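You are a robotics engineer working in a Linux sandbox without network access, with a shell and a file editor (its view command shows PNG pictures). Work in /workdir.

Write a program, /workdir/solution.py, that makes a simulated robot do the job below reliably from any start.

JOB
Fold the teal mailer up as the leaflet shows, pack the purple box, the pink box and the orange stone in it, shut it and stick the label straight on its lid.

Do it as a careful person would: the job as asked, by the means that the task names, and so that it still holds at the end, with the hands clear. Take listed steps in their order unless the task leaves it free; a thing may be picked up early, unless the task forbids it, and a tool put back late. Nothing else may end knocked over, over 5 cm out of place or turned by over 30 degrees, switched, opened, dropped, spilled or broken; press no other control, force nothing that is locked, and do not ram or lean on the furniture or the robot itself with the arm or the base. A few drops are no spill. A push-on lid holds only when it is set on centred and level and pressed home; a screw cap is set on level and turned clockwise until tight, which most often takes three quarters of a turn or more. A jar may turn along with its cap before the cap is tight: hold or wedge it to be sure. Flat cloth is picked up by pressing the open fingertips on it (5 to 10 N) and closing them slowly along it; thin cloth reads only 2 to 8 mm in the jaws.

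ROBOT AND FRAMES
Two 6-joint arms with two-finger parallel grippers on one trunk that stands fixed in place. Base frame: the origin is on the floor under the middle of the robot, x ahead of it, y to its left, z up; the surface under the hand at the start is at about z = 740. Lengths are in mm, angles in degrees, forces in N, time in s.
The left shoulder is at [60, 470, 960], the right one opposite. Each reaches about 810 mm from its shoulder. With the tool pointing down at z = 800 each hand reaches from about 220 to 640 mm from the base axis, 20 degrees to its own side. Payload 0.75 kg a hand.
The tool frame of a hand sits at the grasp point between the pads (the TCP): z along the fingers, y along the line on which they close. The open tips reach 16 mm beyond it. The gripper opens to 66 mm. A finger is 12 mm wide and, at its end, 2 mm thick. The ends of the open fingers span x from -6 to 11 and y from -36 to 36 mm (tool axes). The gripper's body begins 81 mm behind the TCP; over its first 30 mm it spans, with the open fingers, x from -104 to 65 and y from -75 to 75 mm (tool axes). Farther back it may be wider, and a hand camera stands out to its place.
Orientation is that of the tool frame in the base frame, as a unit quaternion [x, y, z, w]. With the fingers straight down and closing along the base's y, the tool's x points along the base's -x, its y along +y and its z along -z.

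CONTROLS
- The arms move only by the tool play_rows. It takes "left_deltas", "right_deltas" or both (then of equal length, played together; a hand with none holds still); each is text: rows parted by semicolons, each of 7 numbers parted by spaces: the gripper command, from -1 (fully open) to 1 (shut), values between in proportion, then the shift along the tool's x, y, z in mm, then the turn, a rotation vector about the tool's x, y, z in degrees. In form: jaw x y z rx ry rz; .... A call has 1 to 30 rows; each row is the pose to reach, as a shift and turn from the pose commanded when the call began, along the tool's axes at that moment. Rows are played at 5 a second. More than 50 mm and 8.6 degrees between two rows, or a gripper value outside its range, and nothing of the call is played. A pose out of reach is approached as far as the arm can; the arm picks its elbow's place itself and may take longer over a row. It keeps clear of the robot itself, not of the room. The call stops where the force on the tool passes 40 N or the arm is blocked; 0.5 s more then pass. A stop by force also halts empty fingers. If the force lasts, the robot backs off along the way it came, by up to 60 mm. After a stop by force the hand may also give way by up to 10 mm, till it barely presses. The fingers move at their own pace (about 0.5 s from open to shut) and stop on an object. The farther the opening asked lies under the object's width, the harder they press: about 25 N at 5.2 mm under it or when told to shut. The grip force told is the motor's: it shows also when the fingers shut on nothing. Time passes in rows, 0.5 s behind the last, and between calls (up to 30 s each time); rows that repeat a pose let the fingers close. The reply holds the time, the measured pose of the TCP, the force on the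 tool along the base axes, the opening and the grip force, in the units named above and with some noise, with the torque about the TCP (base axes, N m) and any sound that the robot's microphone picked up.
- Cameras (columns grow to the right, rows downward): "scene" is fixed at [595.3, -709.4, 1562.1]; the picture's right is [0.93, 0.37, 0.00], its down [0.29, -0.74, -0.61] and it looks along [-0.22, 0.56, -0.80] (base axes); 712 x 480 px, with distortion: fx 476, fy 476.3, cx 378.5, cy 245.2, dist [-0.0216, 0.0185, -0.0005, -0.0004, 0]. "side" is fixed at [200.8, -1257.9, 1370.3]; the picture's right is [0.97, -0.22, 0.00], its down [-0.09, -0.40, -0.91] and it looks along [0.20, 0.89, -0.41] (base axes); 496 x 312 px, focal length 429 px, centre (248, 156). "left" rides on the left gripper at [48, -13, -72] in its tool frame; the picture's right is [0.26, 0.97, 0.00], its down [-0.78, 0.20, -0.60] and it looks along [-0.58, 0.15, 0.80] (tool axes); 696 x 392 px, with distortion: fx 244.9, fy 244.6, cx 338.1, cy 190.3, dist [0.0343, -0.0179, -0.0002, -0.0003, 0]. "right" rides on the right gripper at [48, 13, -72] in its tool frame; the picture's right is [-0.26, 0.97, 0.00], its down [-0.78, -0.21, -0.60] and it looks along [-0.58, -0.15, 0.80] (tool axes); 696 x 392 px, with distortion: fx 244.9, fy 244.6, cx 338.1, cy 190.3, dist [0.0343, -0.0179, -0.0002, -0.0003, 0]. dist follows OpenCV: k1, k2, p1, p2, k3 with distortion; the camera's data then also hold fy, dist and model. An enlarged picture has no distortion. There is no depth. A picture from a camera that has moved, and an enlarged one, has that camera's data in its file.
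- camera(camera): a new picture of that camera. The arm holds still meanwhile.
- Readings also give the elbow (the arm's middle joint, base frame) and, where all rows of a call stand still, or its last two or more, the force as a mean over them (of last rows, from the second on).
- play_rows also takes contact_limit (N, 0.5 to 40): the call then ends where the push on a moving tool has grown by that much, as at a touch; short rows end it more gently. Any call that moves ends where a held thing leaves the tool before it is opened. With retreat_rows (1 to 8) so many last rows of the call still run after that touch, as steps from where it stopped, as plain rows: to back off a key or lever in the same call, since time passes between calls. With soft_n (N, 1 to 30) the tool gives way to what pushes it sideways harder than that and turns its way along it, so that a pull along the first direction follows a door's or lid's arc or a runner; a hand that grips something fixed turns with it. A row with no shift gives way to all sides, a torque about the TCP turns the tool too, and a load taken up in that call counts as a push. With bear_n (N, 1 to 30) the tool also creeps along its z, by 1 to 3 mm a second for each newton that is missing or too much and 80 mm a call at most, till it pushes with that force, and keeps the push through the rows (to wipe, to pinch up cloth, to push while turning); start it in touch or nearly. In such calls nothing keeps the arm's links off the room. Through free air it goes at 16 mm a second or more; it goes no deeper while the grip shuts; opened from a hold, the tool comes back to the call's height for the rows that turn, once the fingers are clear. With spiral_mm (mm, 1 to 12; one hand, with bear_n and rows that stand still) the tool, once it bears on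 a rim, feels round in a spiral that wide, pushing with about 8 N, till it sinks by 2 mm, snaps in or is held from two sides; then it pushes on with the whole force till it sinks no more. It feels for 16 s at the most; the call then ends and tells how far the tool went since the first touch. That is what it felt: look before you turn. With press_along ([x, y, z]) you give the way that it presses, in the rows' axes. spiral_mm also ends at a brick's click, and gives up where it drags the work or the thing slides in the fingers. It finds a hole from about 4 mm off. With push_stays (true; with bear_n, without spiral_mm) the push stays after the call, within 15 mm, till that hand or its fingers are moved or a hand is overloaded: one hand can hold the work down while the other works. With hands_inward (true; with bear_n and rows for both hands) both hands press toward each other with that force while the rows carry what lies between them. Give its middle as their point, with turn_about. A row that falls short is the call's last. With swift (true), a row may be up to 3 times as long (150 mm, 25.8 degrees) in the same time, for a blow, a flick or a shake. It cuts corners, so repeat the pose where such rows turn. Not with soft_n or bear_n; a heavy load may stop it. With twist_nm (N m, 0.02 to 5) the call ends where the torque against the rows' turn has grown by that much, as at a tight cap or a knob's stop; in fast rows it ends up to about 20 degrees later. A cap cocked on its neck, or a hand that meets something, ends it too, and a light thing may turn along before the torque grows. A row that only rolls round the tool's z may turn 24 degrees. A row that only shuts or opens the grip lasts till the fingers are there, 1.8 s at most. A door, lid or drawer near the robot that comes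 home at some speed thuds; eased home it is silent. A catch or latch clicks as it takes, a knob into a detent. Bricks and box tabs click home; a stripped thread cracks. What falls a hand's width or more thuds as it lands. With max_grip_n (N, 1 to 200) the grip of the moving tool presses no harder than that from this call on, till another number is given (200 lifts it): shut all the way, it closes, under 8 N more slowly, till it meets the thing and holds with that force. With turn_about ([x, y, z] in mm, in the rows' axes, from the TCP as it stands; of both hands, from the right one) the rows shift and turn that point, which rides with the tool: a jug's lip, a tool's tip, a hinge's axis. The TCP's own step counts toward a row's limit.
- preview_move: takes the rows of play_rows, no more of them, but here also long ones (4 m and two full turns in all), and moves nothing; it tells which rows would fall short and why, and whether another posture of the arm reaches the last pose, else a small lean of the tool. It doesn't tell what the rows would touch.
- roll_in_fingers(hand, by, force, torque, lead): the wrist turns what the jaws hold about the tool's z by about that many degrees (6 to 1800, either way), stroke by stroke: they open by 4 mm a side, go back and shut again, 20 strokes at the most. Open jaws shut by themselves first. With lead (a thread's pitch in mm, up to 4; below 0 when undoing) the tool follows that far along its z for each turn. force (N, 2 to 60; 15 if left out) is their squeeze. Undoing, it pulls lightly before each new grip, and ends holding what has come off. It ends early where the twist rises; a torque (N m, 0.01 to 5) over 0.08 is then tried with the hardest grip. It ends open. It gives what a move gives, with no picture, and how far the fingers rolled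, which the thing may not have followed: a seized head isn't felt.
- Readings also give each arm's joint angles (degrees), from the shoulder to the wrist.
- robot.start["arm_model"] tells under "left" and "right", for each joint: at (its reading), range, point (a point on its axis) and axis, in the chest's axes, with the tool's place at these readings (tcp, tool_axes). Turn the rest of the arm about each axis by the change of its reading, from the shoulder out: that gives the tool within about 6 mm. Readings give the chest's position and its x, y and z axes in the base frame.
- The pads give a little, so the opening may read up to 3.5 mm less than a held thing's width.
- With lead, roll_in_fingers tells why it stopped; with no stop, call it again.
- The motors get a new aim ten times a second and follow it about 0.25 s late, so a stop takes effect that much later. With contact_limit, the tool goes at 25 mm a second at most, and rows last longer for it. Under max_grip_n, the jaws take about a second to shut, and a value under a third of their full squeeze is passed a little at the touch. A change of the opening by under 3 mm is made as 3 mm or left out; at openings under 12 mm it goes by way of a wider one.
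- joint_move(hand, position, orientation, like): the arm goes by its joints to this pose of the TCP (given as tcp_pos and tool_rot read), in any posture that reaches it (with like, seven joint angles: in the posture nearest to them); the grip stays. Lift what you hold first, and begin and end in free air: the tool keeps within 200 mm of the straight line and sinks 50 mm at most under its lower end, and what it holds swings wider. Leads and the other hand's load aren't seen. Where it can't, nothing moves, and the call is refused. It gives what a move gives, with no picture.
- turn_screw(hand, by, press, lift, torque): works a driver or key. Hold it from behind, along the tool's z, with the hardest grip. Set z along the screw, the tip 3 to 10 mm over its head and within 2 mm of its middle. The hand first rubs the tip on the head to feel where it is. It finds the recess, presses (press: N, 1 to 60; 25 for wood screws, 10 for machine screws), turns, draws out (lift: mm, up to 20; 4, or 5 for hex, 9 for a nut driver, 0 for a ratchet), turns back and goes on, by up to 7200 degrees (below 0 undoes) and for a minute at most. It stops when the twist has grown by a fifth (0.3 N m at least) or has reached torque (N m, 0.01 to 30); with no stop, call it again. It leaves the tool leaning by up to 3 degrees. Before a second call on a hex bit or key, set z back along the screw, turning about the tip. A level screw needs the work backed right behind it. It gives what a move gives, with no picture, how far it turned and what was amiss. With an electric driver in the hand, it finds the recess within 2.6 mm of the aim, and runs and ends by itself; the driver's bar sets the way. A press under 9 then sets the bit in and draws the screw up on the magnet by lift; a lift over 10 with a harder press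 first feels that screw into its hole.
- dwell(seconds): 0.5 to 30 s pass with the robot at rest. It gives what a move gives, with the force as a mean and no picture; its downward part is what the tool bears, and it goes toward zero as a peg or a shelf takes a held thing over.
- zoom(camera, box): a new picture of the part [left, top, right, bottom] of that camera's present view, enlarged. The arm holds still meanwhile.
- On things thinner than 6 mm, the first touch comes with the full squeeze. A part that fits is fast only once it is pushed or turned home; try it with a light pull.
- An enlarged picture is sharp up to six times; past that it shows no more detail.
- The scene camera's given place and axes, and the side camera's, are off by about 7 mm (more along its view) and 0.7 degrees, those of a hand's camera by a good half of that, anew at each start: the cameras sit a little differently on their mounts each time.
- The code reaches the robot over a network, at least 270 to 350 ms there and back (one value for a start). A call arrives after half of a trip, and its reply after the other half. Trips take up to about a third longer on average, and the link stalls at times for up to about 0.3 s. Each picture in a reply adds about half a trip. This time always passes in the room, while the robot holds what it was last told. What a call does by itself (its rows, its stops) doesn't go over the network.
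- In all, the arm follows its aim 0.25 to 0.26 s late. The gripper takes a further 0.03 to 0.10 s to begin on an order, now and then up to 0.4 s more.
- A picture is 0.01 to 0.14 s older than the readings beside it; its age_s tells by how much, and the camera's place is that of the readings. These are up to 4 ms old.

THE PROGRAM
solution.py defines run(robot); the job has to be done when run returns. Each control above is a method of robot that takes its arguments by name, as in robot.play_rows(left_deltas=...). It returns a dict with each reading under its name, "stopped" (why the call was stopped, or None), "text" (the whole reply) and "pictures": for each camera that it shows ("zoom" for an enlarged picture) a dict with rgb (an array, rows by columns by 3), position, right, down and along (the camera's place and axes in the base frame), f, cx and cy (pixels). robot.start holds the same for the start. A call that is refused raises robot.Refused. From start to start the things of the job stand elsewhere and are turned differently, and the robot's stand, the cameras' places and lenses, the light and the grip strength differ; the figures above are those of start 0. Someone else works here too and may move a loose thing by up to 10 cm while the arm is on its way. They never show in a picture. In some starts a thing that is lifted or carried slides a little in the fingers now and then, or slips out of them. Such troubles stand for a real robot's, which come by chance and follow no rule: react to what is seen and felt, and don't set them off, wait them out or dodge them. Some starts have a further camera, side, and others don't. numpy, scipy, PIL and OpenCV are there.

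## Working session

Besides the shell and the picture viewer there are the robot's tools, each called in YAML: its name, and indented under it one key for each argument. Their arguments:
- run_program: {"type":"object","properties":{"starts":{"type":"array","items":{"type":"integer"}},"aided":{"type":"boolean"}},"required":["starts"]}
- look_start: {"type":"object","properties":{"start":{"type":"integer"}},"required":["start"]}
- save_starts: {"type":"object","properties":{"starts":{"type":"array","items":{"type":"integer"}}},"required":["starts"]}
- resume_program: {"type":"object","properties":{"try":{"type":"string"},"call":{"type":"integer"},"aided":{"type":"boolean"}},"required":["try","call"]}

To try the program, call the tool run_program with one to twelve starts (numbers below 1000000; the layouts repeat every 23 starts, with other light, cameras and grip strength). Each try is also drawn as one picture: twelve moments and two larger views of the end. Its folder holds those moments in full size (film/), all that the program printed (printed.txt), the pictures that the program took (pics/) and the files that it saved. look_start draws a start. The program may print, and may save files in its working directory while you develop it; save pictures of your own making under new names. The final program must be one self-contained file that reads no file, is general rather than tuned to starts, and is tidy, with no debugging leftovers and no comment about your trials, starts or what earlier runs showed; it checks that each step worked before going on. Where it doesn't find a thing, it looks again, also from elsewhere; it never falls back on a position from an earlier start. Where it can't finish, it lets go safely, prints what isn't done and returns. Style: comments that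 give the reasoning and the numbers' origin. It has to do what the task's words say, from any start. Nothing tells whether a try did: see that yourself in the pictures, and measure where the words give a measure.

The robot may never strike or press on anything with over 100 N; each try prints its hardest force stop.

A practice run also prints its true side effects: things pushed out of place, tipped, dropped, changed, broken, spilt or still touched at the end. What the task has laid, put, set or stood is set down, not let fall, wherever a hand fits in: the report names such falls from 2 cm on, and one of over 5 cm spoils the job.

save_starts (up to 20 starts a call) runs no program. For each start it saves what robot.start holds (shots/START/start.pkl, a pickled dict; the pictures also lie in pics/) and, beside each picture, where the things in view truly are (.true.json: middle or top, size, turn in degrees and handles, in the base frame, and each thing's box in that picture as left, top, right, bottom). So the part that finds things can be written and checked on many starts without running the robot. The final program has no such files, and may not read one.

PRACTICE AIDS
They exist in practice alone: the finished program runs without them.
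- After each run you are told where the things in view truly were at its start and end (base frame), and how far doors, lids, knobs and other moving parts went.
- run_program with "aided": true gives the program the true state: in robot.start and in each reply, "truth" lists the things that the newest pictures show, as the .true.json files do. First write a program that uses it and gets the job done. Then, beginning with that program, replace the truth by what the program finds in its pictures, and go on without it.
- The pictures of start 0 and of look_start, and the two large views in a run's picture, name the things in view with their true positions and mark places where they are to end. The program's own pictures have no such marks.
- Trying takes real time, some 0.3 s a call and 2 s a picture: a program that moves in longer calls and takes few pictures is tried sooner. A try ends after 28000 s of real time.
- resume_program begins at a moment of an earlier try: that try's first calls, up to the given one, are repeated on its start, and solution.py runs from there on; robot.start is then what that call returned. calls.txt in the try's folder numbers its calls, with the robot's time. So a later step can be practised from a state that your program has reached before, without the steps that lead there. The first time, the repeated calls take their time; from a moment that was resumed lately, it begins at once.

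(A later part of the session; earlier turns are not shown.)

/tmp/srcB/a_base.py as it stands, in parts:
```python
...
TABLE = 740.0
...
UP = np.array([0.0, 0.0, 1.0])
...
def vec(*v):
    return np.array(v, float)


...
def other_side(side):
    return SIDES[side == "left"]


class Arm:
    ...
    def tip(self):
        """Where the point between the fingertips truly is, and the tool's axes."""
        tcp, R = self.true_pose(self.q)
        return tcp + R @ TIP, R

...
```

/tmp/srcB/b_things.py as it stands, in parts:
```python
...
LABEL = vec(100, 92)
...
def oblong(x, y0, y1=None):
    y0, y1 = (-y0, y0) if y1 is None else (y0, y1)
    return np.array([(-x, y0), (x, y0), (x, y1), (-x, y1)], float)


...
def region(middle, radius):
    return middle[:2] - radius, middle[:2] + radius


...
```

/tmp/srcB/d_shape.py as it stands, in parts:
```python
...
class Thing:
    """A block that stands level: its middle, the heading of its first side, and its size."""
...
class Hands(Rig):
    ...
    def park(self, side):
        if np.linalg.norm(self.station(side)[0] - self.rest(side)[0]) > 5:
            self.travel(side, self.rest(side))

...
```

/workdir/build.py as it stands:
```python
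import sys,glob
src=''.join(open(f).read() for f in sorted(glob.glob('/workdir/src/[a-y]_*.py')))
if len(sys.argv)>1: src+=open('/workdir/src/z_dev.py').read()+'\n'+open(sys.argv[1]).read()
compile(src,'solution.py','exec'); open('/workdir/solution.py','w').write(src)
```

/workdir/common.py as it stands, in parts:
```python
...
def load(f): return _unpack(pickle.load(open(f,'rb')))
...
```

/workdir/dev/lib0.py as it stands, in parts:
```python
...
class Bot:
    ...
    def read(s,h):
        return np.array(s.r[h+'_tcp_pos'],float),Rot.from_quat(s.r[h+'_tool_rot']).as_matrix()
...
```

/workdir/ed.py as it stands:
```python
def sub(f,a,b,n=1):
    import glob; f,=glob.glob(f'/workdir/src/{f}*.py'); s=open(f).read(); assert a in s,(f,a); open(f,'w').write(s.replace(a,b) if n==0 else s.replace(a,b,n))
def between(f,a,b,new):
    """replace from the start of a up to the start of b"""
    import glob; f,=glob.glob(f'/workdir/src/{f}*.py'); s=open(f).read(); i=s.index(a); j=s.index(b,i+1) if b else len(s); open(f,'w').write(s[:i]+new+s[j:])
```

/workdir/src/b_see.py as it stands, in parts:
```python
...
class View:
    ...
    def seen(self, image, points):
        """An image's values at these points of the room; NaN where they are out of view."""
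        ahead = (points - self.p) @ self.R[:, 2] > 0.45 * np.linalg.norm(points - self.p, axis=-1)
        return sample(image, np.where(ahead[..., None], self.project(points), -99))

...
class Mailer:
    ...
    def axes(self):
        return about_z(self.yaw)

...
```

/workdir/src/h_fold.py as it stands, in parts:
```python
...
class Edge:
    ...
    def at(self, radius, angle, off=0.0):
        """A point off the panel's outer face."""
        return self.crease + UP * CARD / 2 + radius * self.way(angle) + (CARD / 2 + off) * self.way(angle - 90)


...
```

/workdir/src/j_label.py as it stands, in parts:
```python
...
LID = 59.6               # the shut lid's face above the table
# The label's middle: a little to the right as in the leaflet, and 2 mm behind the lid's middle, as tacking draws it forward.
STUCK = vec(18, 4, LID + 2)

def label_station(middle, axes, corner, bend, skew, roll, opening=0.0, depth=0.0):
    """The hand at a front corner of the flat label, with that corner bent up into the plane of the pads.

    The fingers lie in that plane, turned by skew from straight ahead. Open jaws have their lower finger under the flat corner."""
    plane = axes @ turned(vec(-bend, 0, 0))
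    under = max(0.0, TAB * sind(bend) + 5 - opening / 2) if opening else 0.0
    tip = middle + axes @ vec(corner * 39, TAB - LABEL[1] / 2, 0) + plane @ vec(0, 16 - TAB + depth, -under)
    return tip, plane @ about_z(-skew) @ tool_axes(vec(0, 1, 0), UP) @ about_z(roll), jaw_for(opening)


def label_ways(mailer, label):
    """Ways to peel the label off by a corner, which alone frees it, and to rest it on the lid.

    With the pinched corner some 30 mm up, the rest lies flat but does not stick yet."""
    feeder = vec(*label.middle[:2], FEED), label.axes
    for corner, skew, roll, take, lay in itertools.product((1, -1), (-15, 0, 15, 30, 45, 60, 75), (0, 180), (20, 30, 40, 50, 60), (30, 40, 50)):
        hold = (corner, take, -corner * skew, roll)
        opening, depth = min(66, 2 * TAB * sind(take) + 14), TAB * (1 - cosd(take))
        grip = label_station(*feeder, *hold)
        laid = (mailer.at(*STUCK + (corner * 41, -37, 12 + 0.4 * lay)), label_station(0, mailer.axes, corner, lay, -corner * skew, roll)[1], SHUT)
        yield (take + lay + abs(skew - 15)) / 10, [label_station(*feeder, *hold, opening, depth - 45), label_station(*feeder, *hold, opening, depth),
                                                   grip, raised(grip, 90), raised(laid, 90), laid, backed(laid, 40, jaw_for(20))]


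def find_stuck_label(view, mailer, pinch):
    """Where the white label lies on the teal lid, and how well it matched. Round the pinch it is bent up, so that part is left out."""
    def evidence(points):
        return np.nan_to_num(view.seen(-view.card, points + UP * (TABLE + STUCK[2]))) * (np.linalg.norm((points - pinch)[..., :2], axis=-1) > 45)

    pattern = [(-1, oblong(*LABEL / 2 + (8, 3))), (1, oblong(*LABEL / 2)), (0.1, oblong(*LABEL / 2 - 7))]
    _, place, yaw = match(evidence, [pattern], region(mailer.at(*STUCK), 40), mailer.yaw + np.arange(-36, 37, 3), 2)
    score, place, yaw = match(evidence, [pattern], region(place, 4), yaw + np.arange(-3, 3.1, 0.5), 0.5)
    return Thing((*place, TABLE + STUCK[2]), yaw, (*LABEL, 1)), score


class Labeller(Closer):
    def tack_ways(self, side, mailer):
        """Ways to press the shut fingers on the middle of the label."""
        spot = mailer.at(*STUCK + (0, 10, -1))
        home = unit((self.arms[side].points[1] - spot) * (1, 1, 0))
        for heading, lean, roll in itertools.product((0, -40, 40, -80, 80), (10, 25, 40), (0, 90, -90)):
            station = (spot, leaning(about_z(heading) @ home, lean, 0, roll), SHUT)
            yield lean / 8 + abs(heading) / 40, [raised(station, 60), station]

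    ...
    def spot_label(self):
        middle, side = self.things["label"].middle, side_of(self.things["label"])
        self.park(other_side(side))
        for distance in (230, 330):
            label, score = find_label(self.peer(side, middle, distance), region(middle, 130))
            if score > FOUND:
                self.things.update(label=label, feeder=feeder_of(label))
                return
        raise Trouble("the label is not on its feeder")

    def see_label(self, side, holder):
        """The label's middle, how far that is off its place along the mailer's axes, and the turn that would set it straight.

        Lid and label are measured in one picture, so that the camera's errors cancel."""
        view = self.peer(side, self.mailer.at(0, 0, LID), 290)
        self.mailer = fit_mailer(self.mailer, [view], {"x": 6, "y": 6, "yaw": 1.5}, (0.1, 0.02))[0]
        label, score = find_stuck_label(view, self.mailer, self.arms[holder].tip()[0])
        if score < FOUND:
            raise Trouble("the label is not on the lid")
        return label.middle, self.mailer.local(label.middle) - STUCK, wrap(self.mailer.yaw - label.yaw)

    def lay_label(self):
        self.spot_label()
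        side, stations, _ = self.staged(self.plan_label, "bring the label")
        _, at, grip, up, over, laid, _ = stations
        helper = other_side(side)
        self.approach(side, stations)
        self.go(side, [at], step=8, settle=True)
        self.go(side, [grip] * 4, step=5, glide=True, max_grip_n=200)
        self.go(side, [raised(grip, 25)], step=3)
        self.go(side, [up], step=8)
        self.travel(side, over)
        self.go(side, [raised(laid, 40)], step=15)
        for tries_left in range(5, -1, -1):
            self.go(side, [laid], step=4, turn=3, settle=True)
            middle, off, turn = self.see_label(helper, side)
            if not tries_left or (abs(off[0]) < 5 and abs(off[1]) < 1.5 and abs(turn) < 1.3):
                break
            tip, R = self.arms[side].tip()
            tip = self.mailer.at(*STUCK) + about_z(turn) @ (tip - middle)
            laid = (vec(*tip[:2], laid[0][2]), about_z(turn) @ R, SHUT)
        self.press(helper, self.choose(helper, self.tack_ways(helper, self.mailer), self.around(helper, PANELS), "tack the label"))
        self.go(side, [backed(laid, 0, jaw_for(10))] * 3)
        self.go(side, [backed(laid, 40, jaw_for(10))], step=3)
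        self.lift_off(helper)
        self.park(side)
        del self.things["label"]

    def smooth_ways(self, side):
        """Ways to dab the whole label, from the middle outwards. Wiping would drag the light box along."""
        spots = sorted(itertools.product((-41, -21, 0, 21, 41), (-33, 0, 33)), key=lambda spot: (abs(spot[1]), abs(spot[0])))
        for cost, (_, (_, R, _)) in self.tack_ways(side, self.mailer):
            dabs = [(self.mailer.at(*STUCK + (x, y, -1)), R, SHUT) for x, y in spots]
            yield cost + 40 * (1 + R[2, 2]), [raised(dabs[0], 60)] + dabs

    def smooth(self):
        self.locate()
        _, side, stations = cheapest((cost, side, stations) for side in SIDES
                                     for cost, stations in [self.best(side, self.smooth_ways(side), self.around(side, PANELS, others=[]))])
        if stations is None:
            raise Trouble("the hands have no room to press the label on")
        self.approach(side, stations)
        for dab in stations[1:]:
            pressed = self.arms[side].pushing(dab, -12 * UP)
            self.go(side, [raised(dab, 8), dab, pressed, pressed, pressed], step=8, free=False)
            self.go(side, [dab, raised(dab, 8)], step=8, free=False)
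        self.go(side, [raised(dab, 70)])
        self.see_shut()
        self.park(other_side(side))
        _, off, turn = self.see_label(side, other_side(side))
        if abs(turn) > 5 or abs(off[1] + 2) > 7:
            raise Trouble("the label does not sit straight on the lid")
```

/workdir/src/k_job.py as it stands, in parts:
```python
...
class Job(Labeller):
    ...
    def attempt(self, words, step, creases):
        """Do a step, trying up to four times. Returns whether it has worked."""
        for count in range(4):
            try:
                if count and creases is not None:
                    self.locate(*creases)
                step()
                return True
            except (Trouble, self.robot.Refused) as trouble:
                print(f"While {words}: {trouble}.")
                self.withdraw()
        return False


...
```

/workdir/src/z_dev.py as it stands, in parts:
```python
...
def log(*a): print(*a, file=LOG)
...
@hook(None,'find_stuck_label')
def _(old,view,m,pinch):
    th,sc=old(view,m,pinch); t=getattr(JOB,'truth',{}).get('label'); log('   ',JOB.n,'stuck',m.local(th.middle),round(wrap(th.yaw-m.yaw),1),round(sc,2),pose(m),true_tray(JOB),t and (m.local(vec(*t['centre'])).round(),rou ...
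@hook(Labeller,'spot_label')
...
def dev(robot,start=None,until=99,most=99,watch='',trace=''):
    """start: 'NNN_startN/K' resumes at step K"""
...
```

View /workdir/m.png

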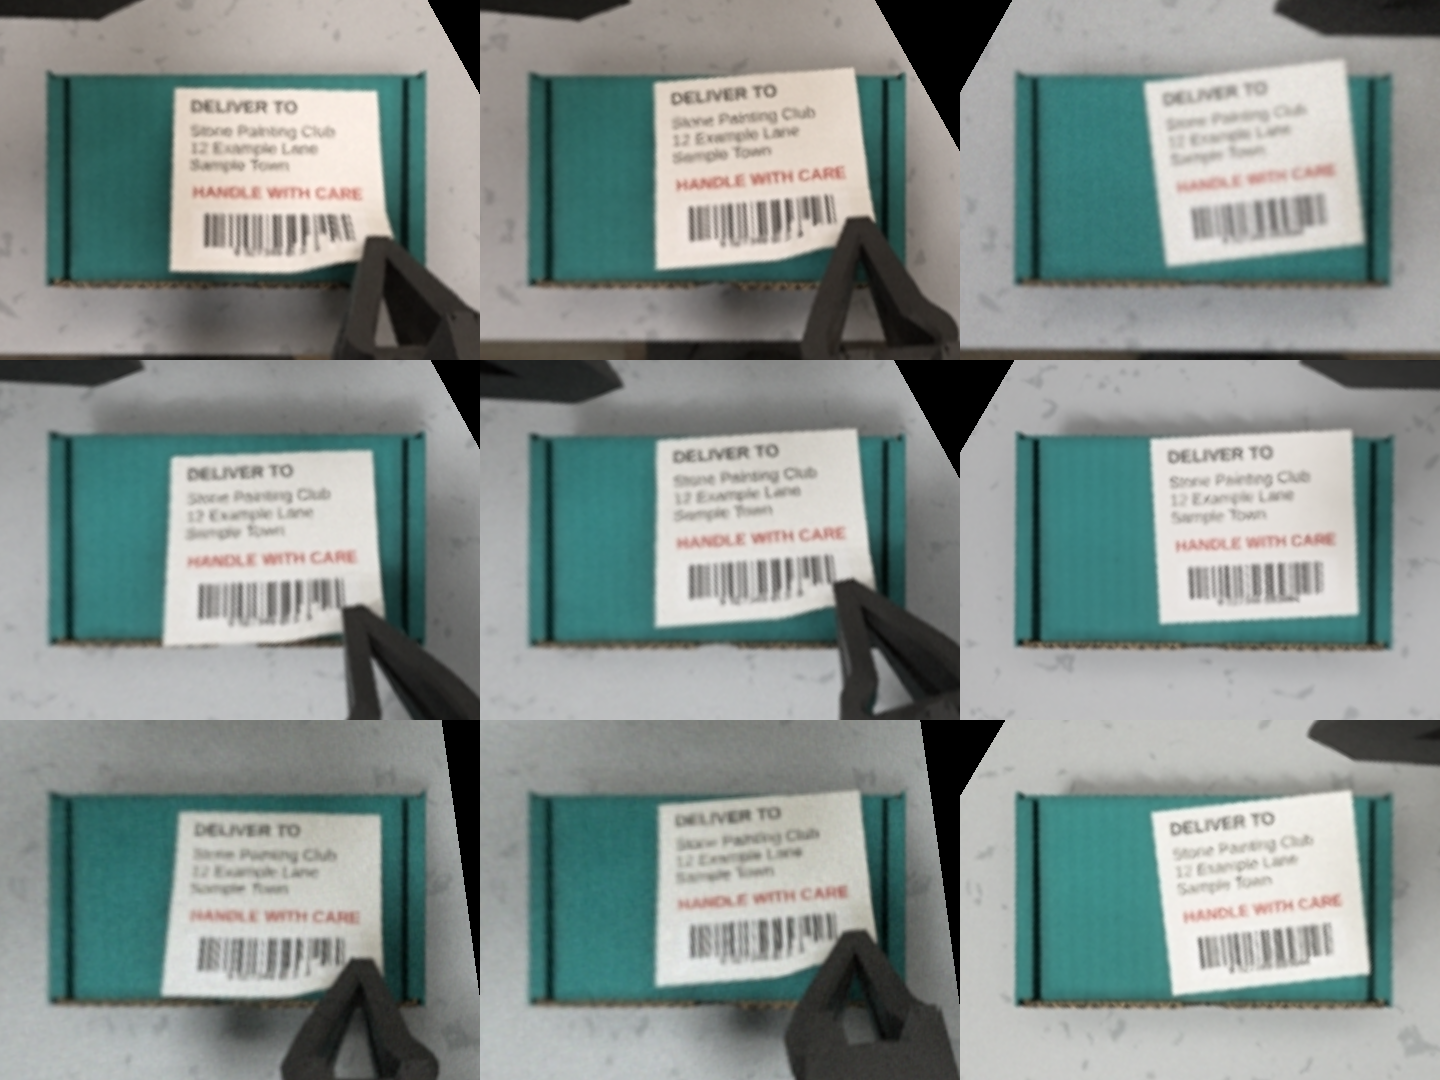

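```bash
cd /workdir && cat > /tmp/e.py <<'E'
from ed import *
between('j_',"# The label's middle: a little",'\n\ndef label_station','''STUCK = vec(18, 2.5, LID + 3)        # the label's middle: midway across the lid, and a little to the right as in the leaflet
''')
sub('j_',"With the pinched corner some 30 mm up, the rest lies flat but does not stick yet.","With the pinched corner some 30 mm up, the rear edge lies on the lid but does not stick yet.")
sub('j_','(corner * 41, -37, 12 + 0.4 * lay)','(corner * 43, -33, 11 + 0.4 * lay)')
between('j_','def find_stuck_label','class Labeller','''def find_stuck_label(view, mailer):
    """Where the white label lies on the teal lid, and how well it matched.

    While it is held only its rear edge is down, so that edge alone gives the exact place."""
    def evidence(points):
        return np.nan_to_num(view.seen(-view.card, points + UP * (TABLE + STUCK[2])))

    whole = [(-1, oblong(*LABEL / 2 + (8, 3))), (1, oblong(*LABEL / 2)), (0.1, oblong(*LABEL / 2 - 7))]
    score, place, yaw = match(evidence, [whole], region(mailer.at(*STUCK), 40), mailer.yaw + np.arange(-36, 37, 3), 2)
    rear = [(-1, oblong(56, 38, 49)), (1, oblong(50, 38, 46))]
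    sharp, *exact = match(evidence, [rear], region(place, 12), yaw + np.arange(-8, 8.1, 0.5), 0.5)
    # With no teal behind it the edge scores 0.45. Then it overhangs the lid.
    place, yaw = exact if sharp > 0.65 else (place + 5 * mailer.axes[:2, 1], yaw)
    return Thing((*place, TABLE + STUCK[2]), yaw, (*LABEL, 1)), score


''')
sub('j_','''        """Ways to press the shut fingers on the middle of the label."""
        spot = mailer.at(*STUCK + (0, 10, -1))''','''        """Ways to press the shut fingers on the label's rear edge, which does not draw it out of place."""
        spot = mailer.at(*STUCK + (0, 35, 0))''')
sub('j_','def see_label(self, side, holder):','def see_label(self, side):')
sub('j_','find_stuck_label(view, self.mailer, self.arms[holder].tip()[0])','find_stuck_label(view, self.mailer)')
sub('j_','self.see_label(helper, side)','self.see_label(helper)')
sub('j_','''        self.park(other_side(side))
        _, off, turn = self.see_label(side, other_side(side))''','''        _, off, turn = self.see_label(side)''')
sub('j_','abs(off[1] + 2) > 7','abs(off[1]) > 7')
sub('j_','''"""Ways to dab the whole label, from the middle outwards. Wiping would drag the light box along."""
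        spots = sorted(itertools.product((-41, -21, 0, 21, 41), (-33, 0, 33)), key=lambda spot: (abs(spot[1]), abs(spot[0])))''','''"""Ways to dab the whole label, from the tack outwards. Wiping would drag the light box along."""
        spots = [(x, y) for y in (35, 0, -35) for x in (0, -21, -41, 21, 41)]''')
sub('j_','self.mailer.at(*STUCK + (x, y, -1))','self.mailer.at(*STUCK + (x, y, y / 30 - 2))')
sub('z_','''def _(old,view,m,pinch):
    th,sc=old(view,m,pinch)''','''def _(old,view,m):
    th,sc=old(view,m)''')
sub('z_',',pinch=pinch','')
E
PYTHONPATH=. python3 /tmp/e.py; cat > /tmp/t.py <<'E'
exec(open('/workdir/common.py').read())
class JOB: n=0
import types
_m=match
def match(*a):
    r=_m(*a); print(round(r[0],2),end=' '); return r
for f in sorted(glob.glob('/workdir/runs/11[9]_start*/v/*stuck*')+glob.glob('/workdir/runs/120_start*/v/*stuck*')+glob.glob('/workdir/runs/117_start*/v/053[68]*stuck*')+glob.glob('/workdir/runs/116_start*/v/*stuck*')):
    d=load(f); v=d['views'][0]; m=d['mailer']; JOB.truth=d['truth']; JOB.n=d['n']; JOB.mailer=m
    find_stuck_label(v,m)
E
python3 /tmp/t.py | sed 's/np.float64//; s/array//'
```

```text
0.65 0.55     525 stuck [11.9 15.5 62.6] 0.0 0.65 (387,32,-90) tray[-7. -2.  1.]0.4 (([ 8.,  9., 69.]), (-0.6))
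0.7 0.53     534 stuck [20.   7.5 62.6] 0.0 0.7 (387,32,-90) tray[ -1. -12.   1.]1.4 (([14.,  0., 71.]), (0.4))
0.66 0.55     543 stuck [16.   3.5 62.6] 0.0 0.66 (387,32,-90) tray[ -3. -13.   1.]1.4 (([12., -2., 70.]), (-0.6))
0.78 0.57     596 stuck [14.  15.5 62.6] 0.0 0.78 (376,27,-90) tray[-7. -1.  1.]0.9 (([ 8., 10., 59.]), (-1.1))
0.53 0.81     536 stuck [ -1.8 -28.6  62.6] 28.5 0.53 (387,32,-90) tray[-7. -3.  1.]0.4 (([ -8., -26.,  87.]), (27.4))
0.6 0.88     538 stuck [  4.2 -27.1  62.6] 27.0 0.6 (387,32,-90) tray[-7. -3.  1.]0.4 (([ -1., -27.,  80.]), (26.4))
0.72 0.91     524 stuck [ 8.  -0.1 62.6] 4.0 0.72 (384,33,-90) tray[-6.  0.  1.]0.4 (([ 3.,  1., 79.]), (4.4))
0.7 0.92     528 stuck [15.5  1.5 62.6] -1.0 0.7 (384,33,-91) tray[-6.  0.  1.]0.5 (([11.,  1., 79.]), (-0.5))
0.8 0.93     582 stuck [16.  -1.5 62.6] 0.0 0.8 (384,32,-91) tray[-6.  1.  1.]0.5 (([11., -2., 59.]), (0.5))
0.69 0.91     538 stuck [17.  -0.5 62.6] -0.5 0.69 (382,-3,-90) tray[-3.  0.  1.]-0.1 (([15.,  0., 78.]), (-1.1))
0.7 0.92     542 stuck [18.5  2.  62.6] 0.0 0.7 (381,0,-90) tray[0. 1. 1.]-0.1 (([20.,  4., 80.]), (-0.1))
0.65 0.69     546 stuck [19.5  3.  62.6] 0.5 0.65 (382,0,-90) tray[0. 0. 1.]-0.1 (([22.,  5., 79.]), (1.9))
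0.61 0.54     550 stuck [20.   9.5 62.6] 3.0 0.61 (381,0,-90) tray[0. 1. 1.]-0.0 (([22.,  9., 79.]), (5.0))
0.77 0.51     601 stuck [28.1 13.4 62.6] 9.0 0.77 (380,-6,-89) tray[-5.  1.  1.]-0.5 (([21.,  9., 59.]), (6.5))
0.64 0.91     528 stuck [17.4 -2.  62.6] 1.5 0.64 (382,3,-89) tray[-1.  1.  1.]0.2 (([18., -0., 80.]), (2.2))
0.65 0.79     532 stuck [22.5  3.4 62.6] 3.5 0.65 (383,4,-89) tray[-0.  0.  1.]0.2 (([24.,  5., 80.]), (4.2))
0.63 0.67     535 stuck [21.6  7.5 62.6] 4.5 0.63 (383,3,-89) tray[-1.  0.  1.]0.3 (([22.,  9., 78.]), (4.3))
0.77 0.54     587 stuck [28.1 11.2 62.6] 3.0 0.77 (383,1,-88) tray[-2.  1.  1.]-0.6 (([24.,  8., 59.]), (2.4))
0.66 0.92     538 stuck [18.9 -2.  62.6] -1.0 0.66 (382,0,-89) tray[-1. -6.  2.]0.0 (([20., -8., 79.]), (0.0))
0.63 0.75     541 stuck [21.   2.9 62.6] 2.0 0.63 (383,-0,-89) tray[-1. -7.  2.]0.0 (([22., -4., 80.]), (4.0))
0.6 0.66     545 stuck [22.1  5.9 62.6] 4.5 0.6 (382,1,-89) tray[ 0. -6.  2.]0.1 (([23., -1., 80.]), (5.1))
0.78 0.68     596 stuck [28.5  2.2 62.6] 3.0 0.78 (383,0,-89) tray[-1. -5.  1.]-0.5 (([28., -2., 59.]), (6.5))
```

```bash
cd /workdir && cat > /tmp/e.py <<'E'
from ed import *
sub('j_','''    # With no teal behind it the edge scores 0.45. Then it overhangs the lid.
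    place, yaw = exact if sharp > 0.65 else''','''    # The edge scores 0.9 with teal all along behind it, and 0.5 where it overhangs the lid.
    place, yaw = exact if sharp > 0.77 else''')
sub('k_','''"""Do a step, trying up to four times. Returns whether it has worked."""
        for count in range(4):''','''"""Do a step, trying again as often as bad luck can explain. Returns whether it has worked."""
        for count in range(8):''')
E
PYTHONPATH=. python3 /tmp/e.py; cat > x.py <<'E'
def run(robot): dev(robot,most=7)
E
python3 build.py x.py; cat > S <<'E'
#!/bin/bash
# troubles, stops and label results of all runs with the last (or given) number
n=${1:-$(ls /workdir/runs | tail -1 | cut -d_ -f1)}
for d in /workdir/runs/${n}_*; do echo "== $(basename $d) L$(( ${d##*start} % 23 ))"; awk '/^STEP/{s=$2" "$3} /TROUBLE|CRASH|GAVE|stuck|^END|^  ! /{ if ($0 !~ /held thing left the tool; the commanded pose is now the measured one None/ && $0 !~ /None \[?.*click/) print "["s"]"$0}' $d/log.txt | sed 's/np.float64//; s/array//; s/; the commanded pose is now the measured one//' | cut -c1-${W:-210}; done
E
chmod +x S
```

```text
(no output)
```

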